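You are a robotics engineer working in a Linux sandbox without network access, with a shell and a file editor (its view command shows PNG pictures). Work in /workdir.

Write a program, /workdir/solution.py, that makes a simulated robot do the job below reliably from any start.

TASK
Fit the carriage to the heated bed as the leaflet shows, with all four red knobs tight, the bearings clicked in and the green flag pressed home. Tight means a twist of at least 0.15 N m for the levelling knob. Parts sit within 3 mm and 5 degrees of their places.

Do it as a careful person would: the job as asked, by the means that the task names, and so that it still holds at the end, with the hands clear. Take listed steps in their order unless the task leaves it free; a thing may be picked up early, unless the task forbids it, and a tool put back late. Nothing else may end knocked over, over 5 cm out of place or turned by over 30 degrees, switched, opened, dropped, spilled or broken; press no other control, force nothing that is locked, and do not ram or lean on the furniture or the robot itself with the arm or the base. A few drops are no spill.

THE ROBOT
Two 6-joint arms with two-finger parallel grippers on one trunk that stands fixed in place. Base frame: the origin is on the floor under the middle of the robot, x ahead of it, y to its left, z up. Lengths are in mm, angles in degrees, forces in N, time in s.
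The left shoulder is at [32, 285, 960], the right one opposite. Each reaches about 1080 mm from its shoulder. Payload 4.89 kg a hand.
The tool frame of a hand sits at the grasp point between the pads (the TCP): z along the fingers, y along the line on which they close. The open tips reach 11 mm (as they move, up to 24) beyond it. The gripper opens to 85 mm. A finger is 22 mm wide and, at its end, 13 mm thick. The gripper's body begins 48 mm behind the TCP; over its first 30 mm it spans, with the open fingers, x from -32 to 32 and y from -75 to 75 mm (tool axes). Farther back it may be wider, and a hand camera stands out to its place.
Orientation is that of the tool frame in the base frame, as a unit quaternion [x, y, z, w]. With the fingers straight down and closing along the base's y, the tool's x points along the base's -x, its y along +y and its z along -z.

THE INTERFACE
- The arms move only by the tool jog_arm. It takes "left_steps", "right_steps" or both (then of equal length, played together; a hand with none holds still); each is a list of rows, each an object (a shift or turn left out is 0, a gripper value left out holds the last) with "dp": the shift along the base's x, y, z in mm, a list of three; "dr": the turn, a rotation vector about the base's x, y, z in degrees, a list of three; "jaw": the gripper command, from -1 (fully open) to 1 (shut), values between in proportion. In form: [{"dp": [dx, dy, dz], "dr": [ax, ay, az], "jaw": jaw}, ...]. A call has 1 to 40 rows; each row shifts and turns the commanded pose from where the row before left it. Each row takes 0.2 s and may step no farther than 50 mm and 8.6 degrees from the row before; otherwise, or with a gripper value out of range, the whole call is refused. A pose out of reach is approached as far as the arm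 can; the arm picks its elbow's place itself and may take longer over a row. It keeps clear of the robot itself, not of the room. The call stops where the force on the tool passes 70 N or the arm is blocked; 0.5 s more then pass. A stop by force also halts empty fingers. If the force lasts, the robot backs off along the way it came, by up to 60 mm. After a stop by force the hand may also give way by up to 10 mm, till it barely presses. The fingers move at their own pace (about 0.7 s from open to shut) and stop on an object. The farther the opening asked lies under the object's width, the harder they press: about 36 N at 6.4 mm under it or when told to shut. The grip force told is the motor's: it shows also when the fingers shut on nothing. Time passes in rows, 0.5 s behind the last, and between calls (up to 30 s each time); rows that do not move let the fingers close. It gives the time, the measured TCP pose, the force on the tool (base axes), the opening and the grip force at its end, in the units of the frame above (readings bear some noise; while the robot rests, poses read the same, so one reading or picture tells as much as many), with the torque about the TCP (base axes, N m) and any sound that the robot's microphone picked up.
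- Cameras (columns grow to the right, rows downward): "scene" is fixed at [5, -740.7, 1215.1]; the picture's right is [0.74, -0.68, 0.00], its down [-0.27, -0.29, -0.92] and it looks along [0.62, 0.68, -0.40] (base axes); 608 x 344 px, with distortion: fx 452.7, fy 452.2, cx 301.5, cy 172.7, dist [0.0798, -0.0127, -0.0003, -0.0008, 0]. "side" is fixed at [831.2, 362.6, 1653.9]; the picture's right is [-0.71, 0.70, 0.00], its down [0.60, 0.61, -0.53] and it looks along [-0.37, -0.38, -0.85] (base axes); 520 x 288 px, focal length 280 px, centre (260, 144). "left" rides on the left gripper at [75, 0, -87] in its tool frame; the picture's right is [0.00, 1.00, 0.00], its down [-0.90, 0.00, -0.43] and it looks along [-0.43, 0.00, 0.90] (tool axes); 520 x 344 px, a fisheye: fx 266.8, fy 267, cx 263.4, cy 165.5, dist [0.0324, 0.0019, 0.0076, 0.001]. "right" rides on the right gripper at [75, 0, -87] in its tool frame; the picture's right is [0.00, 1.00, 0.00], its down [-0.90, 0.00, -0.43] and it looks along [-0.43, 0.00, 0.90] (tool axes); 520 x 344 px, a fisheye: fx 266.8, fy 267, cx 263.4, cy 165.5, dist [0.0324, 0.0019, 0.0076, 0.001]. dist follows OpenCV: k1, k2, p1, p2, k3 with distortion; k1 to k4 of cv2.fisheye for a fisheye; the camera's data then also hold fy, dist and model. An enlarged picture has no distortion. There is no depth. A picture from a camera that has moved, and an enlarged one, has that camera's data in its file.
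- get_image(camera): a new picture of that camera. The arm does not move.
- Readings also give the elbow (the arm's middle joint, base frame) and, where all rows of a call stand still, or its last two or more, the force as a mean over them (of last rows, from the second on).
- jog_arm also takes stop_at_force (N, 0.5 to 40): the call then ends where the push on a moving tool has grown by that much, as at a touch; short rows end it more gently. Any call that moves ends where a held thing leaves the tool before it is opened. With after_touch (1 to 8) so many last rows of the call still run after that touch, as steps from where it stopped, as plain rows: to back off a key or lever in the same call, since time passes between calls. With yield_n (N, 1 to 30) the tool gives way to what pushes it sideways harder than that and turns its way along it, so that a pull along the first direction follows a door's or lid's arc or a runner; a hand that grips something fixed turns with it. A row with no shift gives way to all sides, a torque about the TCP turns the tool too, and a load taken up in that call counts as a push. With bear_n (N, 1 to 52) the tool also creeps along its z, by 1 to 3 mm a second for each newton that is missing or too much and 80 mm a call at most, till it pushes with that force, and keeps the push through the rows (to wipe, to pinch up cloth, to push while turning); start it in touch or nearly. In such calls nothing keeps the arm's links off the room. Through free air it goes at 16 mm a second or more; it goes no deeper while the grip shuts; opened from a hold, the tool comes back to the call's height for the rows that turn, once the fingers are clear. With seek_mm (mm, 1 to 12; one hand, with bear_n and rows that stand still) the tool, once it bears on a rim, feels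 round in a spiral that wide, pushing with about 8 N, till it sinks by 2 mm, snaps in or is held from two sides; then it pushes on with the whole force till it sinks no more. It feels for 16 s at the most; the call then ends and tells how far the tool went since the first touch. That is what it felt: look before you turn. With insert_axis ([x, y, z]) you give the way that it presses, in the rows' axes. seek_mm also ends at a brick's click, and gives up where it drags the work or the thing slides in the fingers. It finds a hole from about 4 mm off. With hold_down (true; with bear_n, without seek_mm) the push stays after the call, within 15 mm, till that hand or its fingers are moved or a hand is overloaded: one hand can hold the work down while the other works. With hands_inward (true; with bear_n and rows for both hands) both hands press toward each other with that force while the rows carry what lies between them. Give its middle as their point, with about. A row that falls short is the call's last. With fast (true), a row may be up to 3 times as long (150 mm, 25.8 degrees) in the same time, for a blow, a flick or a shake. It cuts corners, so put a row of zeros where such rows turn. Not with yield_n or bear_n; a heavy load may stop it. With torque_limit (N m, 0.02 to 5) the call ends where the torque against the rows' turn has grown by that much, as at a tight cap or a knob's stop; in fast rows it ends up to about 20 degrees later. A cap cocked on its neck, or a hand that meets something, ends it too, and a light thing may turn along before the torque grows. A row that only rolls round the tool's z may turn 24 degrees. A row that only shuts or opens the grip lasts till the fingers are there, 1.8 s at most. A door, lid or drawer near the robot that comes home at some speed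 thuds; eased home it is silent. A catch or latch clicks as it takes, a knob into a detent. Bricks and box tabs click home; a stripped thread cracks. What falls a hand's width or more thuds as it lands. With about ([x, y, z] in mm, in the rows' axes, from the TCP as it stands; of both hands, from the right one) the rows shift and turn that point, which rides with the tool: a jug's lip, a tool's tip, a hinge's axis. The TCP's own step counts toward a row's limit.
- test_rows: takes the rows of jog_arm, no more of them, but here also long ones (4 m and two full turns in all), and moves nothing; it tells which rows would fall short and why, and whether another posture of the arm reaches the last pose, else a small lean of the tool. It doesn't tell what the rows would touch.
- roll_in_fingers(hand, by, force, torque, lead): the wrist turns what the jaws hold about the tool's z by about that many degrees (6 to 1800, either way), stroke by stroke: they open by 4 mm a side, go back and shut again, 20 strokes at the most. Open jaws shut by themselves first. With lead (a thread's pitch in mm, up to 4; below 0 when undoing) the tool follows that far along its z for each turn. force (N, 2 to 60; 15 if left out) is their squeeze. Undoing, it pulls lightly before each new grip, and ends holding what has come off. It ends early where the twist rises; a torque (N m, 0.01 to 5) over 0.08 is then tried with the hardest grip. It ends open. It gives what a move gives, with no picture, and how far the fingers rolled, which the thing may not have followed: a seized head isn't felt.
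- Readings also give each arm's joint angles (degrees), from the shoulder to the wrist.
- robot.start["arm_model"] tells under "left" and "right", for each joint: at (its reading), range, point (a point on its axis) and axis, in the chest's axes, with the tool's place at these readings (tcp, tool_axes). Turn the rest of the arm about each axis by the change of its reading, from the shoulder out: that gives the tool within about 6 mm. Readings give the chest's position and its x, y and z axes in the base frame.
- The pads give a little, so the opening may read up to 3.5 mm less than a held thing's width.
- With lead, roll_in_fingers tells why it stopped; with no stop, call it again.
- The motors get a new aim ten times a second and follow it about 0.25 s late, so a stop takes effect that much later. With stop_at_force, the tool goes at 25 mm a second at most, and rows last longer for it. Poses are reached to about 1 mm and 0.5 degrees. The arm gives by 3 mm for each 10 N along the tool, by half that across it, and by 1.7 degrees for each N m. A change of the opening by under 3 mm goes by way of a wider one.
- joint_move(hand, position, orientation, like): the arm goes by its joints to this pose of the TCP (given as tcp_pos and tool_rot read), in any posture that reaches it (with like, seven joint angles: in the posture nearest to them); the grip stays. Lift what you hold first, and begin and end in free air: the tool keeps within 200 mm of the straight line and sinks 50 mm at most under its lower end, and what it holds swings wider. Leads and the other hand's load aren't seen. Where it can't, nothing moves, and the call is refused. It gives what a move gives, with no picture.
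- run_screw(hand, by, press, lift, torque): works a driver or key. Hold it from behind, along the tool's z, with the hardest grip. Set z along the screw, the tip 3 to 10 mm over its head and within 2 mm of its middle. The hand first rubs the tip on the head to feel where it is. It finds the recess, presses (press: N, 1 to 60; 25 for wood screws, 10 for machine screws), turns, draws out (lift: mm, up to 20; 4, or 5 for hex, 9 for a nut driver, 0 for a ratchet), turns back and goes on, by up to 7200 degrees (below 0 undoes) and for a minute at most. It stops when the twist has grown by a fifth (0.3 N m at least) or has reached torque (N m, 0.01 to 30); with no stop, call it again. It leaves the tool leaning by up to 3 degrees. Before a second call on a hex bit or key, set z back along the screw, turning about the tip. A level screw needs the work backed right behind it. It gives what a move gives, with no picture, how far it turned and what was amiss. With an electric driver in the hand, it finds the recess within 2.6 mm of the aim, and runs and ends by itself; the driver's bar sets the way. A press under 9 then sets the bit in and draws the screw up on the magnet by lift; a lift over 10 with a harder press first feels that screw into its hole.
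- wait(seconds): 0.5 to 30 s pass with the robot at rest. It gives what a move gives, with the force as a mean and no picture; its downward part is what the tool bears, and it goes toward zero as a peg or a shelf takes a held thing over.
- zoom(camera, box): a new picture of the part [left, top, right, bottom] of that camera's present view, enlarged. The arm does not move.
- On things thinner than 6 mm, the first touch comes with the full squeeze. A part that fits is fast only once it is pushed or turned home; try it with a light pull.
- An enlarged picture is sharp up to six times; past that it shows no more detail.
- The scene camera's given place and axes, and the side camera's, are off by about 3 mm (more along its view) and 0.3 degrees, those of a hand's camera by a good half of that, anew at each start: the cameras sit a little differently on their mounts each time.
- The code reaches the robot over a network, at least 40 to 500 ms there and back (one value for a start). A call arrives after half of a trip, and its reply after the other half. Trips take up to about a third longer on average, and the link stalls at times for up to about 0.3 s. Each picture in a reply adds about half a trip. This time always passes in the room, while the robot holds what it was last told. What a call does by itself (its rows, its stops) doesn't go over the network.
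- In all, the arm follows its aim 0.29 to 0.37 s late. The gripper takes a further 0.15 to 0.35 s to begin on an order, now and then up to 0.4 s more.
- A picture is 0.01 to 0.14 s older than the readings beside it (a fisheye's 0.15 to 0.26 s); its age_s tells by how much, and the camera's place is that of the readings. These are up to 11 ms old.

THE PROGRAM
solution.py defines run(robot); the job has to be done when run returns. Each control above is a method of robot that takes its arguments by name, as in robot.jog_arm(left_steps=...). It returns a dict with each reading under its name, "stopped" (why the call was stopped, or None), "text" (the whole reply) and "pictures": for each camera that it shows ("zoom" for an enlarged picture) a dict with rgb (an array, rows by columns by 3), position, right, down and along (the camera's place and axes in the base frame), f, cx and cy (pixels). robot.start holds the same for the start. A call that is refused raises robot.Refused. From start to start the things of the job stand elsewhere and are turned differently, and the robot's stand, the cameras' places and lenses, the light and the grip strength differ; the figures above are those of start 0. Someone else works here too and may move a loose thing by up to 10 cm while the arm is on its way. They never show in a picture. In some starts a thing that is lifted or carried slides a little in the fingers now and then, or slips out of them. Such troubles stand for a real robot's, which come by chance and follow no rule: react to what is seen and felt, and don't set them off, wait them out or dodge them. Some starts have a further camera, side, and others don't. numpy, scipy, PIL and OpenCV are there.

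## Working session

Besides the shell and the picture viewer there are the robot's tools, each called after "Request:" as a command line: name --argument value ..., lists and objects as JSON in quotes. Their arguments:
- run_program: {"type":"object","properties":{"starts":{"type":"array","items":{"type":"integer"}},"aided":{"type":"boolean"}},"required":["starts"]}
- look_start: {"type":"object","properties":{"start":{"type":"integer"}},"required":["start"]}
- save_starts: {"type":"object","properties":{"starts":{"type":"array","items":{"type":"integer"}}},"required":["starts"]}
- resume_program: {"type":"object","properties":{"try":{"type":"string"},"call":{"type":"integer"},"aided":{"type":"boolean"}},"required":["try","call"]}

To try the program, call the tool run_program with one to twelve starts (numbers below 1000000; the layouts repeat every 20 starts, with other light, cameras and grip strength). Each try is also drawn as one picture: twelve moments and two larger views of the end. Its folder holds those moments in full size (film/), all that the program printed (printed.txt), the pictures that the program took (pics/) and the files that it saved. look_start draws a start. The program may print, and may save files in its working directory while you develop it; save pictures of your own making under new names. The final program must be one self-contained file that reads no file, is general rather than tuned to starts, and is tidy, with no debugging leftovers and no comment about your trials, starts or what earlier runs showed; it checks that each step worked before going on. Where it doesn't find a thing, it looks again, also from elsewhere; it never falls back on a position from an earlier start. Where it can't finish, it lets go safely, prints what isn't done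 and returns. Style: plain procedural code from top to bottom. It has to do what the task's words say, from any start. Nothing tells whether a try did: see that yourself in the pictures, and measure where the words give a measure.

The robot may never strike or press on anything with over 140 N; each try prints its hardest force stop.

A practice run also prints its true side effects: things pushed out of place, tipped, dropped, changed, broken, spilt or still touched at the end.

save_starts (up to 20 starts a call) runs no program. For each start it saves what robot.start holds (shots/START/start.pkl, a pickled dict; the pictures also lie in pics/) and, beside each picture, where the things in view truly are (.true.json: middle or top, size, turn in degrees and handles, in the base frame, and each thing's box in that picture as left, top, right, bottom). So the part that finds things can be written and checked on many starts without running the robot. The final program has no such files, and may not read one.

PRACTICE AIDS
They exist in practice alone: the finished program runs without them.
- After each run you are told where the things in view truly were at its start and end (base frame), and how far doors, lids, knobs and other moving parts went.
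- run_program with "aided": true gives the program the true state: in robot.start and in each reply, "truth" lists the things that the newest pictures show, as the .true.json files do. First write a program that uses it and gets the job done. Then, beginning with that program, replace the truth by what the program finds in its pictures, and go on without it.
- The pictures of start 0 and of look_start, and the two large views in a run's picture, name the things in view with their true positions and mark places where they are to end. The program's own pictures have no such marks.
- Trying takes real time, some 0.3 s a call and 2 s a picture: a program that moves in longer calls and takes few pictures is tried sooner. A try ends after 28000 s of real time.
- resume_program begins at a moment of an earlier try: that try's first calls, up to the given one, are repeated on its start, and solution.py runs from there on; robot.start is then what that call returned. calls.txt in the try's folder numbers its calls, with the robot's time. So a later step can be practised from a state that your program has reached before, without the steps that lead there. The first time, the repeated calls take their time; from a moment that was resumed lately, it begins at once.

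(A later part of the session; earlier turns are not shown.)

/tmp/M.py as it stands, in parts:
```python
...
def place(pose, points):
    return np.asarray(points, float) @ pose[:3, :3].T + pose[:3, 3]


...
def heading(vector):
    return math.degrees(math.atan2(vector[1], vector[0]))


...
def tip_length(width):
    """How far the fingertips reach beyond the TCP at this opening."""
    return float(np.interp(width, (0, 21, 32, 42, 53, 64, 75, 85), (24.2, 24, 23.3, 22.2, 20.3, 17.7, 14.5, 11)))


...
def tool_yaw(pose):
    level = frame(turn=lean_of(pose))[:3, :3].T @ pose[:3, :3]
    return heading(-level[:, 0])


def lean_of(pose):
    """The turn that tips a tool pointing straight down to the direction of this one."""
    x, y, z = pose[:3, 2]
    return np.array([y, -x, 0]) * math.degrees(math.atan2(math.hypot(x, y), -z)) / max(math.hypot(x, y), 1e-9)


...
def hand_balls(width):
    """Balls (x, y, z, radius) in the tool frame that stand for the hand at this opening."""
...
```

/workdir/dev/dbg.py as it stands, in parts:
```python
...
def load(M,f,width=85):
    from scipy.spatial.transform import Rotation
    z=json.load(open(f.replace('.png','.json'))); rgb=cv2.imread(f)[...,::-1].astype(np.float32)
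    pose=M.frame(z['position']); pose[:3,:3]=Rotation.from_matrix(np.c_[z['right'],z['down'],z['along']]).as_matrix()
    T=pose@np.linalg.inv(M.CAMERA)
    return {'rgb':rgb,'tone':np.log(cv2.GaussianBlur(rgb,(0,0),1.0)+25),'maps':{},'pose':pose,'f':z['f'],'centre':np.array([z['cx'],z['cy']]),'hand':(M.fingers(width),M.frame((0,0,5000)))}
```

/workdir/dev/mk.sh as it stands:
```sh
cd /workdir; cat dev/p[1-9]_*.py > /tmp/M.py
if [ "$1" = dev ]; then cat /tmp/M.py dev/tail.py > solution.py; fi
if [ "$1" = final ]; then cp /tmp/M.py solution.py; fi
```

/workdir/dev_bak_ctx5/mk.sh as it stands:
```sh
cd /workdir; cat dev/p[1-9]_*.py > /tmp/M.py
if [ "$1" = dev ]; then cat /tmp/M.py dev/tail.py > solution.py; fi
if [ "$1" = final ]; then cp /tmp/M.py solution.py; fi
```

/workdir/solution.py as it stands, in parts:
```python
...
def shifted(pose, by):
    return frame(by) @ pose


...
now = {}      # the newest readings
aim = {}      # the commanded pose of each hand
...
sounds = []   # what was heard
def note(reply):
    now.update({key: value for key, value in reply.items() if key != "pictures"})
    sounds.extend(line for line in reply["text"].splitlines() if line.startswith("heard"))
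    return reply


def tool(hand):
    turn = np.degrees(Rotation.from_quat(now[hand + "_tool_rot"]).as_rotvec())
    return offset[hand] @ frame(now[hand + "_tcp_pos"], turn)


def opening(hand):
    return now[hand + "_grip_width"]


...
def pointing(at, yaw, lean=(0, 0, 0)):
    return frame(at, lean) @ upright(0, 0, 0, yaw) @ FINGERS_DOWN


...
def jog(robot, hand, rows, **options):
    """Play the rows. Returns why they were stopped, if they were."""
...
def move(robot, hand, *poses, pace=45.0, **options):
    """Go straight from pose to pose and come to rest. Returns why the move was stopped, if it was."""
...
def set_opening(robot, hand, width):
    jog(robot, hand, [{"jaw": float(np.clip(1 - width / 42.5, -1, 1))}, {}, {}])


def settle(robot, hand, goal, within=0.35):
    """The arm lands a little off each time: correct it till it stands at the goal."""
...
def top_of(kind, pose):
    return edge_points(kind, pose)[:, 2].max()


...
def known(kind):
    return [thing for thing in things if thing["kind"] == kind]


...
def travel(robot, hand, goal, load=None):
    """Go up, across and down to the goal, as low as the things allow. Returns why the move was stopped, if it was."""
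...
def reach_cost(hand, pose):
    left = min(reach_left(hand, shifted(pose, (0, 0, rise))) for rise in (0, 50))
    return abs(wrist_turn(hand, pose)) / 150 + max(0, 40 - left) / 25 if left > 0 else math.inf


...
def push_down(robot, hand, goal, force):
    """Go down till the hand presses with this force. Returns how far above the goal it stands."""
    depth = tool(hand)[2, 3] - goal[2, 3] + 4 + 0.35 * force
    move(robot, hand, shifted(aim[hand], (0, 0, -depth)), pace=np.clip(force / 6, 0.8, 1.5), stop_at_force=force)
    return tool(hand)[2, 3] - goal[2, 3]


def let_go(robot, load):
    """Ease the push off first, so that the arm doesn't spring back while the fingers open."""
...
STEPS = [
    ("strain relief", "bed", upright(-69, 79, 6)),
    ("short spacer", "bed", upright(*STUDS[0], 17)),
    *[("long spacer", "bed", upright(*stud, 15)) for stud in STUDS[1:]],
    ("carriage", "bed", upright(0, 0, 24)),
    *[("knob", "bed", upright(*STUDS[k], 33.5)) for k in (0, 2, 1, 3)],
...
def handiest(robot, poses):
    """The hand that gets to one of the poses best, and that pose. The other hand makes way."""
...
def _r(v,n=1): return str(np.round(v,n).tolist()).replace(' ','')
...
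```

```bash
cd /workdir; awk '$1>=1480 && $1<=1565' runs/028_start147/log.txt | cut -c1-200; echo; awk '$1>=225 && $1<=330' runs/028_start148/log.txt | cut -c1-200; grep -h calibrate runs/028*/log.txt | cut -c1-200
```

```text
1481   tighten True
1481 TRY knob ok
1497   locate bearing #80 sc 0.41 True [579.4,159.6,748.4][-104.4,37.5,104.4] top 755.9 cpu 0
1497   plan left cost 13.7 w 15 open 26 lean 21 cpu 8
1511     pick_up #81 share 0.59 col 1.00
1514     pick_up #82 share 0.65 col 1.00
1523   pick True open 14.8
1526   inhand #83 steady 0.69 SLID to [-3.2,-0.2,7.8][-0.0,-2.4,0.4] d [5.6,0.2,0.0][-0.0,0.2,0.6]
1526   base #84 0.72 [0.2,0.6,0.0][-0.0,-0.0,0.0]
1542   push gap -5.4 xy [-0.9,0.3] F [0.2, 0.05, -0.47] []
1560     JOG left touch ['heard: snap'] [477.9,37.5,809.4] open 0.1 F [0.2, 0.9, 0.5]
1560   push gap -0.4 xy [-0.1,-0.3] F [-0.05, 0.12, 0.02] ['heard: snap']
1562   press_home True
1562 TRY bearing ok

227   inhand #32 steady 0.70  d [0.1,-0.3,0.0][-0.0,0.1,-0.0]
244   push gap -0.7 xy [0.5,-0.0] F [0.73, -0.69, 7.29] []
256     seen_on_seat #33 share 0.92 col 1.00
256   seated short spacer [-0.0,0.3,0.0]
256 TRY short spacer ok
270   locate long spacer #35 sc 0.68 False [608.4,-70.3,748.0][-0.0,0.0,0.0] top 757.0 cpu 0
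270 TRY long spacer FAILED
274   stock #36 cpu 3 [('ca', 0.64), ('kn', 0.73), ('kn', 0.72), ('kn', 0.71), ('kn', 0.66), ('lo', 0.8), ('lo', 0.73), ('lo', 0.73), ('fl', 0.5), ('be', 0.44), ('be', 0.34), ('be', 0.33)]
292   locate long spacer #38 sc 0.73 True [585.9,-123.3,748.0][0.0,-0.0,0.0] top 757.0 cpu 1
292   plan right cost 1.6 w 16 open 27 lean 0 cpu 0
298     pick_up #39 share 0.88 col 1.00
302     pick_up #40 share 0.89 col 1.00
309   pick True open 15.9
312   inhand #41 steady 0.79  d [-0.5,-0.5,0.0][-0.0,-0.2,0.0]
329   push gap -0.9 xy [0.6,-0.2] F [-0.04, 0.08, 0.13] []
46 calibrate right [394.8,20.3,739.9][0.1,0.0,-90.1] [-0.9,-0.0,-0.2][-0.2,-0.0,-0.1] [-0.5,0.11,0.15,-0.03,0.03,-0.02]
83 calibrate left [395.0,20.1,739.7][0.0,0.0,-90.1] [-1.3,-0.8,2.0][-0.1,-0.0,0.0] [-0.88,0.97,0.76,-0.01,0.05,-0.07]
44 calibrate right [395.3,-80.1,739.5][-0.0,-0.0,-89.8] [-0.7,0.4,1.5][0.0,-0.1,-0.1] [0.4,-0.27,0.67,-0.03,0.02,-0.09]
79 calibrate left [394.7,-79.7,740.3][0.0,-0.0,-90.2] [-0.4,-0.2,2.1][0.1,0.1,0.1] [0.34,-1.29,0.16,-0.04,0.0,0.04]
48 calibrate right [445.0,19.9,740.1][0.0,-0.0,-89.9] [-0.7,-0.5,1.8][-0.2,0.1,-0.1] [-0.64,-0.6,0.06,0.08,-0.02,-0.0]
83 calibrate left [445.0,20.0,740.9][0.0,0.0,-89.9] [-0.7,1.6,-2.7][0.0,-0.1,0.0] [-1.57,0.12,-0.23,0.05,-0.03,-0.06]
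45 calibrate right [444.9,-29.9,739.8][0.1,0.0,-89.9] [-0.9,0.4,0.0][-0.1,-0.0,-0.0] [-0.61,-0.36,0.41,0.03,-0.07,0.07]
78 calibrate left [445.0,-29.9,739.6][0.1,0.1,-89.9] [0.1,1.6,-5.3][-0.1,0.1,0.1] [-1.48,0.45,1.26,-0.06,-0.01,-0.13]
42 calibrate right [395.1,69.9,739.6][0.1,-0.0,-89.9] [0.7,-1.0,-0.9][0.1,-0.1,-0.0] [-0.45,-0.5,0.21,-0.02,-0.0,-0.06]
75 calibrate left [394.9,69.9,739.7][0.1,0.0,-89.9] [0.8,1.0,1.8][0.1,0.0,-0.1] [-1.34,-0.22,0.86,-0.04,0.02,0.02]
42 calibrate right [345.2,-30.1,740.0][-0.0,0.0,-89.8] [-0.7,-1.4,-0.6][-0.0,0.1,-0.0] [0.37,-0.66,0.42,-0.01,-0.01,-0.13]
74 calibrate left [345.1,-30.0,740.3][0.0,0.0,-89.9] [-1.0,-1.2,-1.2][-0.1,0.1,0.0] [-0.53,-1.63,0.41,-0.0,-0.02,-0.1]
47 calibrate right [345.0,-30.1,740.0][0.0,0.0,-89.9] [-0.3,0.1,-1.1][-0.0,0.2,0.1] [0.54,-0.32,0.36,0.04,-0.09,-0.13]
86 calibrate left [344.8,-30.0,739.9][0.0,-0.0,-89.9] [0.6,0.2,-0.5][-0.2,-0.0,0.1] [0.67,-0.93,0.39,0.06,-0.13,-0.16]
46 calibrate right [344.9,-79.9,739.5][0.1,-0.0,-90.0] [0.8,-1.6,-2.8][-0.1,0.1,-0.1] [0.58,0.23,0.41,0.03,0.08,0.11]
82 calibrate left [345.1,-80.1,739.6][0.1,-0.0,-89.9] [-0.2,-0.3,2.5][-0.0,0.1,0.1] [1.35,-0.37,0.91,0.07,0.07,0.01]
49 calibrate right False [-0.9,1.2,-4.6][-0.0,0.2,0.4] [-0.35,-0.43,0.63,0.01,-0.06,-0.13]
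77 calibrate right [646.9,159.0,739.1][0.1,-0.0,-135.0] [-0.8,0.4,-3.8][-0.1,0.2,0.3] [-0.4,-0.54,0.08,-0.0,-0.05,-0.08]
115 calibrate left [647.0,159.1,740.5][0.1,0.0,-135.0] [1.1,-0.1,3.6][-0.2,0.1,0.0] [-1.19,-0.51,-0.17,-0.04,-0.05,0.08]
47 calibrate right [445.1,70.1,740.9][0.0,0.0,-89.9] [1.3,1.2,-2.5][-0.1,-0.1,-0.1] [0.62,0.51,0.45,-0.01,0.07,-0.01]
82 calibrate left [445.0,70.2,740.3][0.1,-0.0,-90.0] [-0.2,-0.1,-0.1][-0.1,0.2,0.1] [1.63,0.06,0.5,0.03,0.05,0.03]
46 calibrate right [576.2,88.3,739.0][0.1,-0.0,-135.0] [0.5,-1.6,-0.6][-0.1,-0.0,-0.0] [-0.52,0.39,0.53,0.05,0.04,-0.04]
78 calibrate left [576.3,87.8,740.0][0.1,-0.1,-134.8] [-1.1,2.2,-0.5][0.0,-0.1,-0.1] [-0.26,1.19,0.21,0.1,0.06,-0.07]
48 calibrate right [394.8,20.4,739.8][0.1,0.0,-90.0] [-0.7,-0.8,-3.2][-0.1,0.1,0.1] [-0.11,-0.63,0.18,-0.03,-0.02,0.05]
84 calibrate left [395.0,20.1,740.0][0.1,0.0,-90.0] [-1.6,-1.7,0.9][-0.0,-0.0,0.1] [-0.94,-1.24,0.43,0.08,0.01,0.15]
```

```bash
cd /workdir; python3 dev/show.py /tmp/a.png 4 400 028_start146 99r 100 101 102 107 112 122 123; grep -n "" runs/028_start146/calls.txt | awk -F: '$1>700 && $1<760' | cut -c1-220 | head -50
```

```text
701:701 1720.2 s jog_arm
702:702 1722.5 s jog_arm
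703:703 1724.5 s jog_arm
704:704 1732.1 s jog_arm
705:705 1732.5 s zoom
706:706 1733.3 s zoom
707:707 1735.2 s jog_arm
708:708 1736.8 s jog_arm
709:709 1738.5 s jog_arm
710:710 1740.2 s jog_arm
711:711 1741.8 s jog_arm
712:712 1743.5 s jog_arm
713:713 1745.2 s jog_arm
714:714 1748.9 s jog_arm
715:715 1750.4 s jog_arm
716:716 1752.5 s jog_arm
717:717 1754.8 s jog_arm
718:718 1756.7 s jog_arm
719:719 1759.1 s jog_arm
720:720 1761.6 s jog_arm
721:721 1765.9 s jog_arm
722:722 1767.9 s jog_arm
723:723 1774.0 s jog_arm
724:724 1776.9 s jog_arm
725:725 1777.3 s zoom
726:726 1780.3 s jog_arm
727:727 1780.8 s zoom
728:728 1785.8 s jog_arm
729:729 1793.2 s jog_arm
730:730 1793.6 s zoom
731:731 1797.3 s jog_arm
732:732 1797.8 s zoom
733:733 1800.8 s jog_arm
734:734 1803.0 s jog_arm
735:735 1805.3 s jog_arm
736:736 1807.5 s jog_arm
737:737 1810.4 s jog_arm
738:738 1812.3 s jog_arm
739:739 1817.3 s jog_arm
740:740 1820.0 s jog_arm
741:741 1820.5 s zoom
742:742 1826.9 s jog_arm
743:743 1827.3 s zoom
744:744 1830.4 s jog_arm
745:745 1830.9 s zoom
746:746 1845.1 s jog_arm
747:747 1852.5 s jog_arm
748:748 1853.0 s zoom
749:749 1856.7 s jog_arm
750:750 1857.2 s zoom
```

View /tmp/a.png

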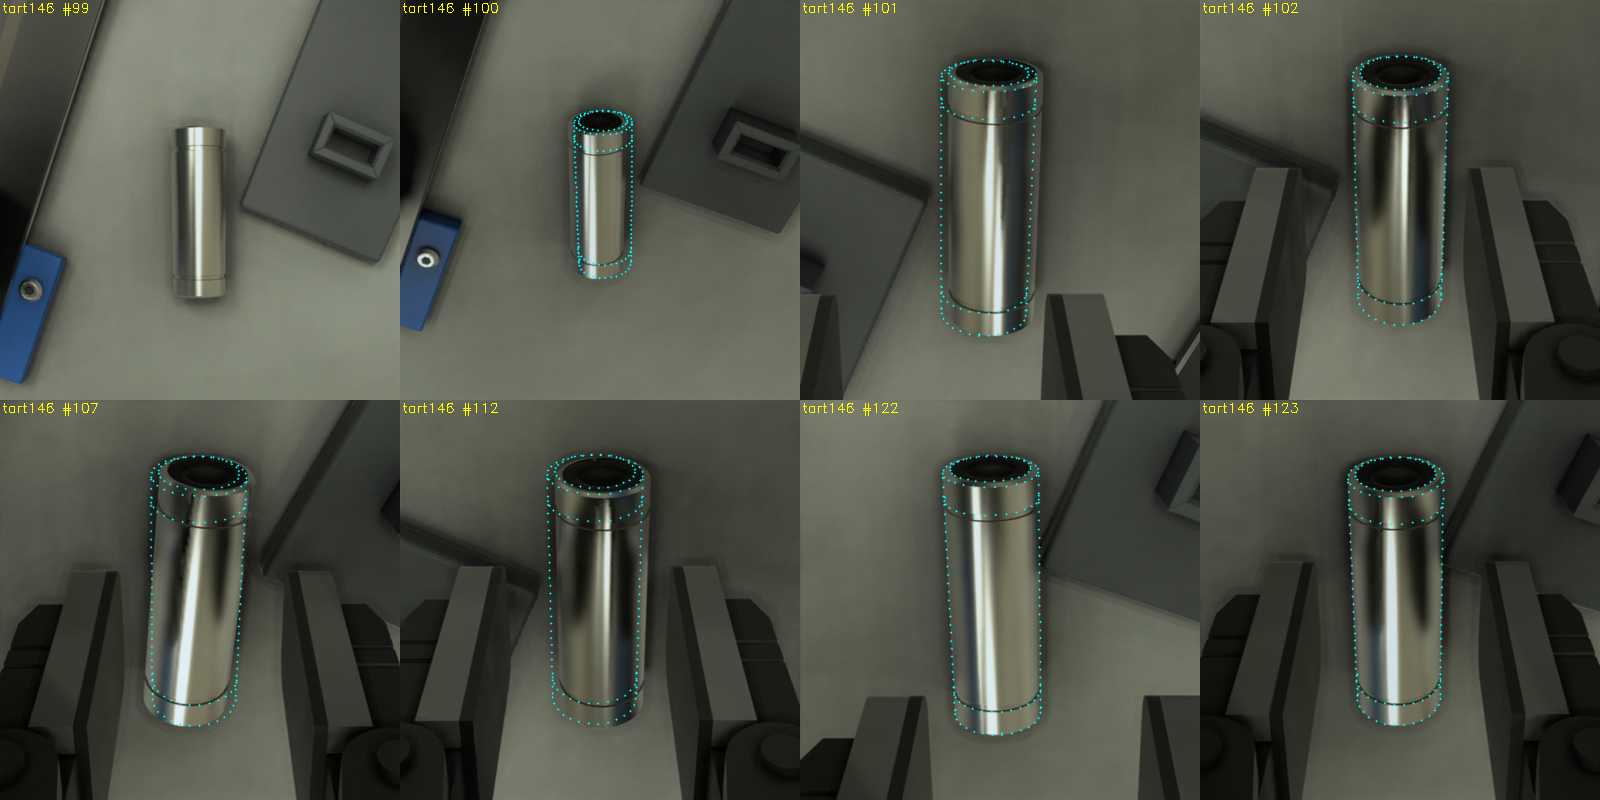

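```bash
cd /workdir; sed -n 749,800p runs/028_start146/calls.txt | tr '\n' ';'; python3 - <<'E'
import pickle,sys,numpy as np
sys.path[:0]=['/tmp']
import M
np.set_printoptions(precision=1,suppress=True)
d=pickle.load(open('/workdir/runs/028_start146/rec.pkl','rb'))
rest=[t for t in d['things'] if t['kind']=='rest'][0]['pose']; print(rest[:3,3], M.heading(rest[:3,0]))
for n in (101,102,106,107,111,112,122,123):
    r=d['rec'][n]; T=r['tool']; print(n,T[:3,3],M.lean_of(T),M.tool_yaw(T),r['open'],r['fits'][-1][1][:3,3])
    b=M.hand_balls(26)[:, :3]; P=M.place(T,b); tips=P[abs(b[:,2]-M.tip_length(26))<.01]; print('   tips z',tips[:,2].min(),tips[:,2].max())
E
```

```text
749 1856.7 s jog_arm;750 1857.2 s zoom;751 1859.6 s jog_arm;752 1862.1 s jog_arm;753 1865.5 s jog_arm;754 1868.0 s jog_arm;755 1868.5 s zoom;756 1876.6 s jog_arm;757 1877.2 s zoom;758 1880.2 s jog_arm;759 1880.7 s zoom;760 1895.6 s jog_arm;761 1898.4 s jog_arm;762 1898.9 s zoom;763 1902.6 s jog_arm;764 1903.0 s zoom;765 1905.5 s jog_arm;766 1908.1 s jog_arm;767 1914.6 s jog_arm;768 1917.1 s jog_arm;769 1917.6 s zoom;770 1925.7 s jog_arm;771 1926.2 s zoom;772 1929.3 s jog_arm;773 1929.8 s zoom;774 1943.3 s jog_arm;775 1950.6 s jog_arm;776 1951.0 s zoom;777 1954.7 s jog_arm;778 1955.2 s zoom;779 1958.1 s jog_arm;780 1960.1 s jog_arm;781 1962.5 s jog_arm;782 1964.5 s jog_arm;783 1965.7 s jog_arm;784 1972.7 s jog_arm;785 1975.1 s jog_arm;786 1975.6 s zoom;787 1978.7 s jog_arm;788 1979.2 s zoom;789 1983.3 s jog_arm;790 1988.0 s jog_arm;791 1988.5 s zoom;792 1992.3 s jog_arm;793 1992.9 s zoom;794 1995.8 s jog_arm;795 1998.1 s jog_arm;796 2000.5 s jog_arm;797 2002.5 s jog_arm;798 2006.6 s jog_arm;799 2007.1 s zoom;800 2007.8 s zoom;[845.9 107.9 739.4] -134.72183407656146
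101 [715.1  25.2 814.6] [-2.9 -7.7  0. ] 66.93948940071506 26.1 [717.2  24.2 746.6]
   tips z 787.4040667121373 794.9673119680494
102 [714.6  25.  776.4] [-2.9 -7.7  0. ] 66.93948940071506 26.1 [716.1  24.7 746.6]
   tips z 749.204072535759 756.7673177916712
106 [713.3  25.9 815. ] [-3.1 -7.3  0. ] -107.61048591490311 25.7 [716.   24.2 746.6]
   tips z 787.8539717166998 795.2829026631252
107 [713.3  25.4 777.4] [-2.9 -7.4  0. ] -107.51780804529636 25.7 [716.4  23.9 746.6]
   tips z 750.2947249717294 757.6379026464007
111 [713.6  24.5 813.8] [-3.1 -7.4  0. ] 67.19437225480732 25.6 [717.3  23.6 746.6]
   tips z 786.7370238898219 794.0117423606607
112 [714.5  24.7 775.8] [-3.1 -7.4  0. ] 67.19437225480732 25.6 [717.   23.7 746.6]
   tips z 748.7369601731031 756.0116786439419
122 [716.7  22.  816.5] [-3.  -7.2  0. ] -111.4683532510914 26.3 [718.7  20.9 746.6]
   tips z 789.4927029375053 796.6342342248655
123 [715.9  22.4 774.6] [-3.  -7.2  0. ] -111.4683532510914 26.3 [718.8  20.8 746.6]
   tips z 747.5922962084231 754.7338274957833
```

```bash
cd /workdir; python3 dev/show.py /tmp/a.png 4 400 028_start147 79 80 81 82 83 83r 84 85; python3 - <<'E'
import pickle,sys,numpy as np
sys.path[:0]=['/tmp']
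import M
np.set_printoptions(precision=1,suppress=True)
d=pickle.load(open('/workdir/runs/028_start147/rec.pkl','rb'))
for n in (81,82,83):
    r=d['rec'][n]; T=r['tool']; print(n,T[:3,3],M.lean_of(T),M.tool_yaw(T),r['open'],[(f[1][:3,3],round(f[2],2)) for f in r['fits']])
E
```

```text
81 [582.8 151.4 819.9] [18.5 10.5  0. ] -38.31743171089059 26.1 [(array([578.4, 160.2, 748.4]), np.float64(0.59))]
82 [582.5 152.3 778.3] [18.5 10.4  0. ] -38.27911460305918 26.1 [(array([578.9, 159.7, 748.4]), np.float64(0.65))]
83 [480.7  29.8 816.7] [19.8 -0.   0. ] -90.18431640410148 14.8 [(array([480.9,  43.3, 795.5]), np.float64(0.69)), (array([480.5,  37.7, 785.3]), np.float64(0.8)), (array([480.5,  37.5, 786.8]), np.float64(0.76)), (array([480.5,  37.2, 786.4]), np.float64(0.77)), (array([480.5,  37.1, 785.7]), np.float64(0.76)), (array([480.5,  37.7, 785.3]), 1)]
```

View /tmp/a.png

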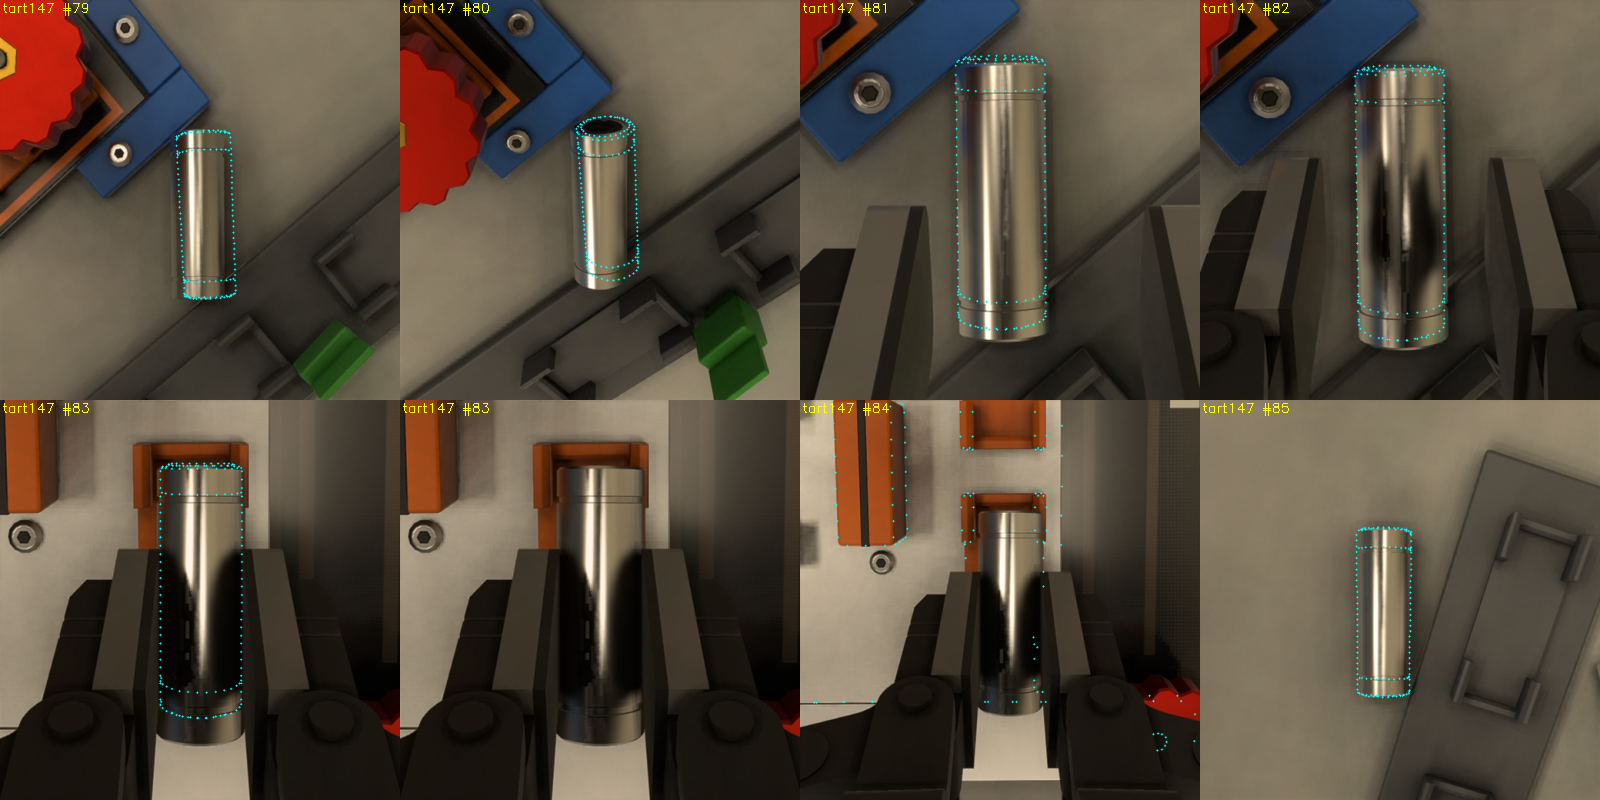

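```bash
cd /workdir; for f in runs/028_start*/log.txt; do grep -q pop $f && { echo "== $f"; grep -B4 -A5 "JOG.*pop" $f | cut -c1-190; }; done
```

```text
== runs/028_start138/log.txt
1546   inhand #83 steady 0.69  d [-0.3,0.0,-0.0][-0.0,0.0,0.2]
1546   base #84 0.74 [-0.3,-0.1,-0.0][0.0,-0.0,-0.0]
1561     JOG left touch ['heard: snap'] [428.4,-13.4,796.5] open 15.0 F [1.0, -1.1, 0.1]
1561   push gap 0.3 xy [0.2,-0.2] F [0.17, 0.22, -0.18] ['heard: snap']
1565     JOG left  ['heard: pop'] [428.4,-13.4,796.5] open 21.3 F [0.4, 0.0, 0.4]
1579     JOG left touch ['heard: snap'] [428.6,-11.8,809.0] open 0.0 F [-0.2, -0.3, 1.0]
1579   push gap 0.1 xy [0.2,1.0] F [-0.01, 0.19, 0.11] ['heard: snap', 'heard: pop', 'heard: snap']
1581   press_home True
1581 TRY bearing ok
1592   locate bearing #86 sc 0.40 True [519.7,224.7,747.4][-71.1,68.1,71.1] top 754.9 cpu 1
== runs/028_start139/log.txt
1568   base #90 0.84 [-0.0,-0.1,-0.0][-0.0,-0.0,-0.0]
1582     JOG right touch ['heard: snap'] [429.0,-39.8,798.8] open 14.8 F [1.3, 1.1, 0.9]
1582   push gap -0.0 xy [0.1,0.1] F [-0.33, 0.06, -0.15] ['heard: snap']
1599   push gap 0.4 xy [-0.3,-0.2] F [0.2, 0.14, -0.03] ['heard: snap']
1601     JOG right  ['heard: pop'] [428.5,-49.7,837.5] open 0.1 F [-0.5, 0.0, 0.2]
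1601   press_home True
1601 TRY bearing ok
1618   locate bearing #92 sc 0.53 True [554.5,121.8,747.0][-11.9,89.4,11.9] top 754.5 cpu 0
1618   plan left cost 4.5 w 15 open 26 lean 0 cpu 1
1629     pick_up #93 share 0.88 col 1.00
--
1646   base #96 0.76 [0.1,-0.1,-0.0][-0.0,0.0,-0.0]
1660   push gap 3.8 xy [0.7,-0.2] F [0.39, -0.16, -0.77] []
1663     JOG left it sank and bears again, or is held from two sides; the commanded pose is now the measured one ['the left tool went since the first touch: [-0.4, 0.8, -2.7]', 'heard: snap'
1664   push gap 0.6 xy [0.1,0.4] F [-1.09, 1.86, 6.18] ['heard: snap']
1668     JOG left  ['heard: pop'] [362.0,-78.8,797.0] open 20.9 F [0.6, -0.5, -0.1]
1681     JOG left touch ['heard: snap'] [360.0,-81.0,808.0] open 0.0 F [0.2, 0.0, 1.3]
1681   push gap -0.4 xy [-1.1,-0.8] F [-0.18, 0.17, -0.16] ['heard: snap', 'heard: pop', 'heard: snap']
1683   press_home True
1683 TRY bearing ok
1691   locate flag #98 sc 0.39 True [268.2,-20.1,739.5][-0.0,0.0,25.3] top 775.5 cpu 2
== runs/028_start140/log.txt
1608   inhand #89 steady 0.84  d [-0.0,-0.6,-0.0][-0.0,-0.0,-0.3]
1608   base #90 0.81 [-0.0,-0.4,0.0][-0.0,0.0,0.0]
1623     JOG left touch ['heard: snap'] [479.3,52.5,797.8] open 15.1 F [0.5, -1.1, 0.3]
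1623   push gap 0.5 xy [-0.2,-0.0] F [-0.05, 0.1, -0.34] ['heard: snap']
1626     JOG left  ['heard: pop'] [479.3,52.4,797.8] open 20.9 F [0.0, 0.2, -0.5]
1640     JOG left touch ['heard: snap'] [478.2,51.7,807.9] open 0.0 F [-0.8, -0.6, 1.6]
1640   push gap -1.1 xy [-0.5,-0.5] F [0.0, 0.08, 0.06] ['heard: snap', 'heard: pop', 'heard: snap']
1642   press_home True
1642 TRY bearing ok
1652   locate bearing #92 sc 0.25 True [688.1,281.4,747.6][-77.9,63.3,77.9] top 755.1 cpu 0
== runs/028_start148/log.txt
1414   inhand #86 steady 0.84  d [0.0,0.1,-0.0][0.0,-0.1,-0.5]
1414   base #87 0.71 [0.0,-0.2,0.0][0.0,0.0,-0.0]
1426     JOG left touch ['heard: snap'] [581.4,45.5,795.8] open 15.2 F [1.1, 1.5, -4.6]
1426   push gap 0.7 xy [0.1,0.2] F [-0.18, 0.04, -0.26] ['heard: snap']
1443     JOG left touch ['heard: pop'] [574.9,42.0,807.6] open 0.0 F [0.3, -0.4, 0.0]
1443   push gap -0.3 xy [-2.2,0.5] F [-0.11, -0.14, 0.02] ['heard: snap', 'heard: pop']
1445   press_home True
1445 TRY bearing ok
1454   locate bearing #89 sc 0.34 True [801.3,123.0,746.5][-34.1,85.2,34.1] top 754.0 cpu 0
1454   plan left cost 7.5 w 15 open 21 lean 0 cpu 3
--
1481   base #93 0.79 [-0.2,0.4,-0.0][-0.0,0.0,-0.0]
1493   push gap 3.4 xy [1.1,1.1] F [-0.24, -0.12, -0.18] []
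1510     JOG left it sank and bears again, or is held from two sides; the commanded pose is now the measured one ['the left tool went since the first touch: [-1.4, -1.0, -2.9]', 'heard: snap
1512   push gap 0.0 xy [-1.0,0.1] F [0.2, -0.17, 6.6] ['heard: snap']
1515     JOG left  ['heard: pop'] [621.4,86.0,795.5] open 20.8 F [-1.1, -0.4, 0.2]
1528     JOG left touch ['heard: snap'] [620.9,87.3,807.6] open 0.0 F [0.7, 0.5, 0.8]
1528   push gap -0.3 xy [-0.7,0.5] F [-0.15, -0.06, 0.06] ['heard: snap', 'heard: pop', 'heard: snap']
1529   press_home True
1529 TRY bearing ok
1539   locate bearing #95 sc 0.33 True [944.0,123.9,746.5][-28.7,86.6,28.7] top 754.0 cpu 0
```

```bash
cd /workdir; cat runs/*/log.txt runs/*/printed.txt 2>/dev/null | grep -o "heard: [a-zA-Z ,;]*" | sort | uniq -c; for f in runs/02[0-7]_start*/log.txt runs/01[6-9]_start*/log.txt; do grep -q "JOG.*pop" $f && { echo "== $f"; grep -E "JOG.*(pop|snap)|TRY (bearing|flag)|press_home" $f | sed -E 's/; the commanded pose is now the measured one//; s/ +/ /g' | cut -c1-130 | grep -B2 -A3 pop; }; done
```

```text
     19 heard: pop
    378 heard: snap
== runs/020_start87/log.txt
1651 TRY bearing FAILED
1694 TRY bearing FAILED
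1744 JOG right None ['heard: pop'] [478.7,37.2,797.3] open 14.5 F [1.3, -0.9, 0.7]
1779 JOG right stopped in row 12 (right hand): the force on the tool changed by as much as was asked; the commanded pose now ['hea
1797 press_home True
1797 TRY bearing ok
== runs/024_start135/log.txt
1584 TRY bearing ok
1634 JOG left touch ['heard: snap'] [428.1,50.0,798.4] open 14.9 F [-0.2, 0.7, -0.5]
1638 JOG left ['heard: pop'] [428.1,50.0,798.4] open 20.9 F [0.0, 0.1, 0.3]
1652 JOG left touch ['heard: snap'] [429.7,50.7,808.4] open 0.4 F [-0.4, 0.1, 1.2]
1654 press_home True
1654 TRY bearing ok
== runs/016_start47/log.txt
1556 JOG left stopped in row 4 (left hand): the force on the tool changed by as much as was asked; the commanded pose now li ['hea
1578 JOG left stopped in row 3 (left hand): it sank and bears again, or is held from two sides; the commanded pose is now th ['the
1581 JOG left stopped in row 5 (left hand): the held thing left the tool ['heard: pop'] [479.0,104.2,810.2] open 0.1 F [-0.3, -0.1
1583 TRY bearing FAILED
1624 TRY bearing FAILED
1644 TRY bearing FAILED
```

```bash
cd /workdir; grep -l "pop" runs/*/printed.txt; for f in $(grep -l "pop" runs/*/printed.txt); do echo == $f; grep -B14 -A14 pop $f | cut -c1-170 | head -90; done; ls shots | head -3; python3 -c "
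import json,glob
f=glob.glob('/workdir/shots/*/pics/*scene.true.json')[0]; print(open(f).read()[:700])"
```

```text
runs/010_start0/printed.txt
runs/011_start0/printed.txt
== runs/010_start0/printed.txt
    558.0 [411.4, 21.0, 794.1] [-4.0, -3.4, 28.5] [-3.7, -3.81, 28.74] [-0.06, 0.05, 0.0] 14.8 35.6 []
left -1.6758138392142428
    559.6 [411.4, 21.1, 794.0] [-5.0, -8.3, 33.5] [-4.99, -8.36, 31.93] [-0.12, 0.06, 0.0] 14.8 35.5 []
left -1.7758138392142655
    561.2 [411.5, 21.1, 794.0] [-7.2, -7.8, 36.8] [-6.96, -8.2, 36.88] [-0.12, 0.09, 0.02] 14.8 35.7 []
left -1.7758138392142655
    562.8 [411.6, 21.1, 794.0] [-8.4, -8.9, 39.3] [-8.03, -8.07, 39.32] [-0.16, 0.16, 0.03] 14.8 35.9 []
left -1.7758138392142655
    564.5 [411.7, 21.2, 793.9] [-6.4, -11.1, 42.6] [-7.06, -11.1, 42.33] [-0.14, 0.14, 0.03] 14.8 36.0 []
left -1.8758138392142882
    566.1 [411.7, 21.2, 793.9] [-7.9, -12.1, 46.5] [-7.57, -11.74, 46.88] [-0.23, 0.14, 0.03] 14.8 36.1 []
left -1.8758138392142882
inhand [-0.36, 0.57, 19.32] [-169.85, -88.31, -10.06] -> [-1.22, 0.84, 19.33] [-20.45, -89.15, -159.76] 0.8454545454545455
    569.5 [411.8, 21.2, 793.9] [0.4, -3.5, 16.4] [0.13, -3.52, 17.48] [-0.08, -0.04, 0.02] 14.8 35.6 []
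    571.7 [411.7, 21.1, 794.0] [-0.2, -0.4, 0.7] [-0.02, -0.08, 0.04] [-0.03, 0.0, -0.01] 21.7 0.1 ['heard: pop']
    574.4 [410.1, 21.0, 856.7] [0.5, 0.4, -0.7] [0.04, 0.0, 0.14] [-0.02, 0.0, 0.02] 21.7 0.1 []
flag [624.57, 83.36, 747.64] [0.0, 0.0, -165.26] 0.6150079369544983 0.9387755102040817
None
    589.5 [624.0, 83.4, 783.0] [-0.3, -0.3, -0.5] [-0.11, -0.26, 0.0] [-0.01, -0.01, 0.03] 9.6 36.1 []
    591.8 [623.5, 82.4, 851.7] [0.4, 0.8, -0.2] [0.21, -0.28, 0.35] [0.01, -0.02, 0.0] 9.6 35.6 []
inhand [-0.25, 0.69, 35.36] [-179.89, -0.23, -89.95] -> [0.45, 0.85, 35.38] [179.32, -0.37, -89.93] 0.7982456140350878
inhand [0.45, 0.85, 35.38] [179.32, -0.37, -89.93] -> [0.71, -0.4, 35.5] [178.3, -0.11, -90.24] 0.8017241379310345
goal [423.24, 70.44, 803.18] [-179.95, 1.72, 179.78] at [422.9, 70.2, 820.4] [-179.77, 1.95, 179.77]
    609.4 [423.9, 70.8, 808.9] [-0.7, -0.2, 1.2] [-0.09, -0.02, -0.13] [-0.01, 0.03, 0.04] 9.6 35.6 ["stopped in row 12 (right hand): the force on the tool changed by as 
short by [0.66 0.36 5.72]
    611.1 [423.7, 71.2, 808.2] [0.7, 0.9, 3.6] [0.06, 0.18, 3.17] [-0.01, 0.0, 0.0] 9.6 35.9 []
left 5.018684817481244
    612.7 [423.5, 71.1, 807.9] [1.2, 1.3, 5.1] [0.55, 0.93, 6.0] [0.0, -0.04, 0.0] 9.6 36.0 []
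left 4.718684817481176
== runs/011_start0/printed.txt
    530.6 [410.1, 20.0, 796.7] [-2.4, -3.9, 5.9] [-2.97, -3.1, 5.75] [-0.14, 0.13, 0.02] 14.8 35.8 []
      left 0.54 aim -0.86
    532.0 [410.1, 20.0, 796.7] [-3.4, -4.0, 8.3] [-3.03, -4.3, 8.6] [-0.15, 0.14, 0.03] 14.8 35.6 []
      left 0.54 aim -1.86
    533.5 [410.1, 20.0, 796.7] [-2.4, -1.9, 10.3] [-2.03, -2.02, 10.15] [-0.18, 0.15, 0.08] 14.8 35.3 []
      left 0.54 aim -2.86
    534.9 [410.1, 20.0, 796.7] [-0.2, -0.6, 5.2] [-0.93, -0.73, 5.91] [-0.12, 0.08, 0.0] 14.8 36.1 []
      left 0.54 aim -1.36
    536.3 [410.2, 20.0, 796.7] [-2.9, -3.2, 3.8] [-2.11, -2.76, 3.53] [-0.1, 0.07, 0.02] 14.8 35.6 []
      left 0.54 aim 0.14
    537.7 [410.2, 20.0, 796.7] [0.3, -4.4, 0.4] [0.02, -4.43, 1.33] [-0.07, 0.03, 0.02] 14.8 35.9 []
      left 0.54 aim 1.64
    539.1 [410.2, 20.0, 796.7] [-1.2, -1.4, -4.3] [-0.95, -2.08, -4.32] [-0.08, 0.02, 0.02] 14.8 35.9 []
      left 0.54 aim 3.14
    540.6 [410.8, 20.8, 800.7] [0.1, 0.6, -0.8] [-0.29, -0.37, -0.21] [0.01, 0.03, 0.01] 14.8 35.4 ['heard: pop']
      left 4.54 aim 4.64
    542.0 [410.4, 21.1, 799.6] [-1.2, -0.8, 2.4] [-0.22, -1.25, 2.11] [0.0, 0.05, 0.03] 14.8 35.4 []
      left 3.44 aim 3.14
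    543.4 [410.8, 20.9, 799.3] [-0.8, -3.1, 5.1] [-1.85, -4.0, 5.35] [0.0, 0.04, 0.04] 14.8 35.5 []
      left 3.14 aim 1.64
    544.9 [410.7, 20.7, 798.9] [0.6, -5.3, 6.2] [0.56, -4.39, 7.49] [0.03, 0.02, -0.02] 14.8 35.8 []
      left 2.74 aim 0.14
    546.3 [410.3, 20.5, 796.3] [-1.9, -3.9, 5.1] [-1.71, -3.45, 6.07] [-0.04, 0.06, 0.03] 14.8 35.5 []
      left 0.14 aim -1.36
    547.8 [410.5, 20.5, 796.3] [-2.9, -4.0, 9.3] [-2.44, -4.11, 8.5] [-0.02, 0.08, 0.04] 14.8 35.8 []
      left 0.14 aim -2.86
    549.2 [410.6, 20.5, 796.3] [-1.0, -3.6, 8.8] [-2.32, -3.76, 8.82] [-0.05, 0.02, 0.09] 14.8 36.1 []
      left 0.14 aim -1.86
    550.7 [410.6, 20.5, 796.3] [-2.0, -1.0, 6.9] [-0.34, -1.03, 5.87] [-0.03, 0.01, 0.03] 14.8 36.2 []
0
1
10
{"time_s": 0.0, "things": [{"name": "strain relief", "centre": [558.0, -140.0, 748.0], "size": [42.0, 26.0, 16.0], "yaw": -177.0, "tilt": 0, "foot_top_z": [740.0, 756.0], "box": [355, 200, 375, 211]}, {"name": "short spacer", "centre": [492.0, -155.0, 747.0], "size": [16.0, 16.0, 14.0], "yaw": 6.0, "tilt": 0, "foot_top_z": [740.0, 754.0], "box": [342, 209, 349, 218]}, {"name": "long spacer", "centre": [282.0, -337.0, 749.0], "size": [16.0, 16.0, 18.0], "yaw": 69.0, "tilt": 0, "foot_top_z": [740.0, 758.0], "box": [301, 282, 310, 295]}, {"name": "long spacer", "centre": [413.0, -366.0, 749.0], "size": [16.0, 16.0, 18.0], "yaw": -167.0, "tilt": 0, "foot_top_z": [740.0, 758.0], "box": [372, 267,
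```

```bash
cd /workdir; cat > dev/x6.py <<'E'

# ---- experiment: the bearing's catch
STEPS[:] = STEPS[:8] + STEPS[10:13]
def _heard():
    s = [x[7:] for x in sounds]; sounds.clear(); return s
def _steps(robot, hand, dz, count, until):
    out = []
    for _ in range(count):
        aim[hand] = shifted(aim[hand], (0, 0, dz))
        st = jog(robot, hand, [{"dp": [0, 0, dz]}, {}, {}])
        f = now.get(hand + "_mean force", now[hand + "_contact_force"])[2]; s = _heard()
        out.append(f"{tool(hand)[2,3]-_Z[0]:.1f}:{f:.1f}" + ''.join('!' + x for x in s))
        if until(f, s): break
    return ' '.join(out)
_Z = [0]
def _cycle(robot, seat, k, rng):
    lengthwise = heading(seat[:3, 2])
    hand, goal = handiest(robot, [pointing(seat[:3, 3] + (0, 0, tip_length(15) - 4.5), lengthwise + t) for t in (0, 180)])
    set_opening(robot, hand, 24); travel(robot, hand, shifted(goal, (0, 0, 20)))
    settle(robot, hand, shifted(goal, (0, 0, 20)), 0.25)
    move(robot, hand, shifted(aim[hand], (0, 0, -20)), pace=4, stop_at_force=5); settle(robot, hand, goal, 0.25)
    set_opening(robot, hand, 0); _Z[0] = tool(hand)[2, 3]
    print(f"{now['t']:.0f} grip {opening(hand)}", _heard())
    print('   pull', _steps(robot, hand, 0.7, 10, lambda f, s: 'pop' in s or f < -12))
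    more, wait = rng.choice([0, 0, 10]), rng.choice([0, 15])
    if more: move(robot, hand, shifted(aim[hand], (0, 0, more)), pace=3); move(robot, hand, shifted(aim[hand], (0, 0, -more)), pace=2)
    if wait: note(robot.wait(seconds=float(wait)))
    print(f'   more {more} wait {wait}', _heard())
    print('   push', _steps(robot, hand, -1.0, 12, lambda f, s: f > 9))
    if k % 2 == 0:
        print('   pull2', _steps(robot, hand, 1.0, 10, lambda f, s: 'pop' in s or f < -12))
        g = push_down(robot, hand, goal, 5); print('   push2', round(g, 1), _heard())
        if g > 1.5: g = push_down(robot, hand, goal, 8); print('   push3', round(g, 1), _heard())
    let_go(robot, {'hand': hand, 'width': 15}); print('   let go', _heard())
    top = np.r_[seat[:2, 3], top_of('bearing', seat) + tip_length(0)]
    goal = min((pointing(top, lengthwise + t) for t in (90, -90)), key=lambda p: reach_cost(hand, p))
    set_opening(robot, hand, 0); travel(robot, hand, shifted(goal, (0, 0, 8))); _Z[0] = goal[2, 3]
    popped = False
    for n in range(6):
        settle(robot, hand, shifted(goal, (0, 0, 6)), 0.6)
        if n == 0 or popped:
            print('   feel', _steps(robot, hand, -1.0, 12, lambda f, s: f > 7))
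            move(robot, hand, shifted(goal, (0, 0, 6)), pace=1.5); print('      up', _heard())
        force = [6, 12, 12, 20][rng.integers(4)]
        g = push_down(robot, hand, goal, force); a = _heard(); xy = _r(tool(hand)[:2, 3] - goal[:2, 3])
        move(robot, hand, shifted(aim[hand], (0, 0, 10)), pace=10); b = _heard()
        print(f'   press {force} gap {g:.1f} xy {xy}', a, b)
        popped = (a + b)[-1:] == ['pop']
        if popped and rng.random() < 0.5: break
    move(robot, hand, shifted(aim[hand], (0, 0, 30)), pace=10)
_run2 = run
def run(robot):
    _run2(robot)
    rng = np.random.default_rng(int(now['t'] * 10)); print('sounds', _heard())
    for k in range(3):
        for i, b in enumerate(known('bearing')):
            print('== bearing', i, flush=True)
            _cycle(robot, b['pose'], k + i, rng)
E
sh dev/mk.sh dev; cat dev/x6.py >> solution.py; python3 -c "import ast;ast.parse(open('solution.py').read())"
```

```text
(no output)
```

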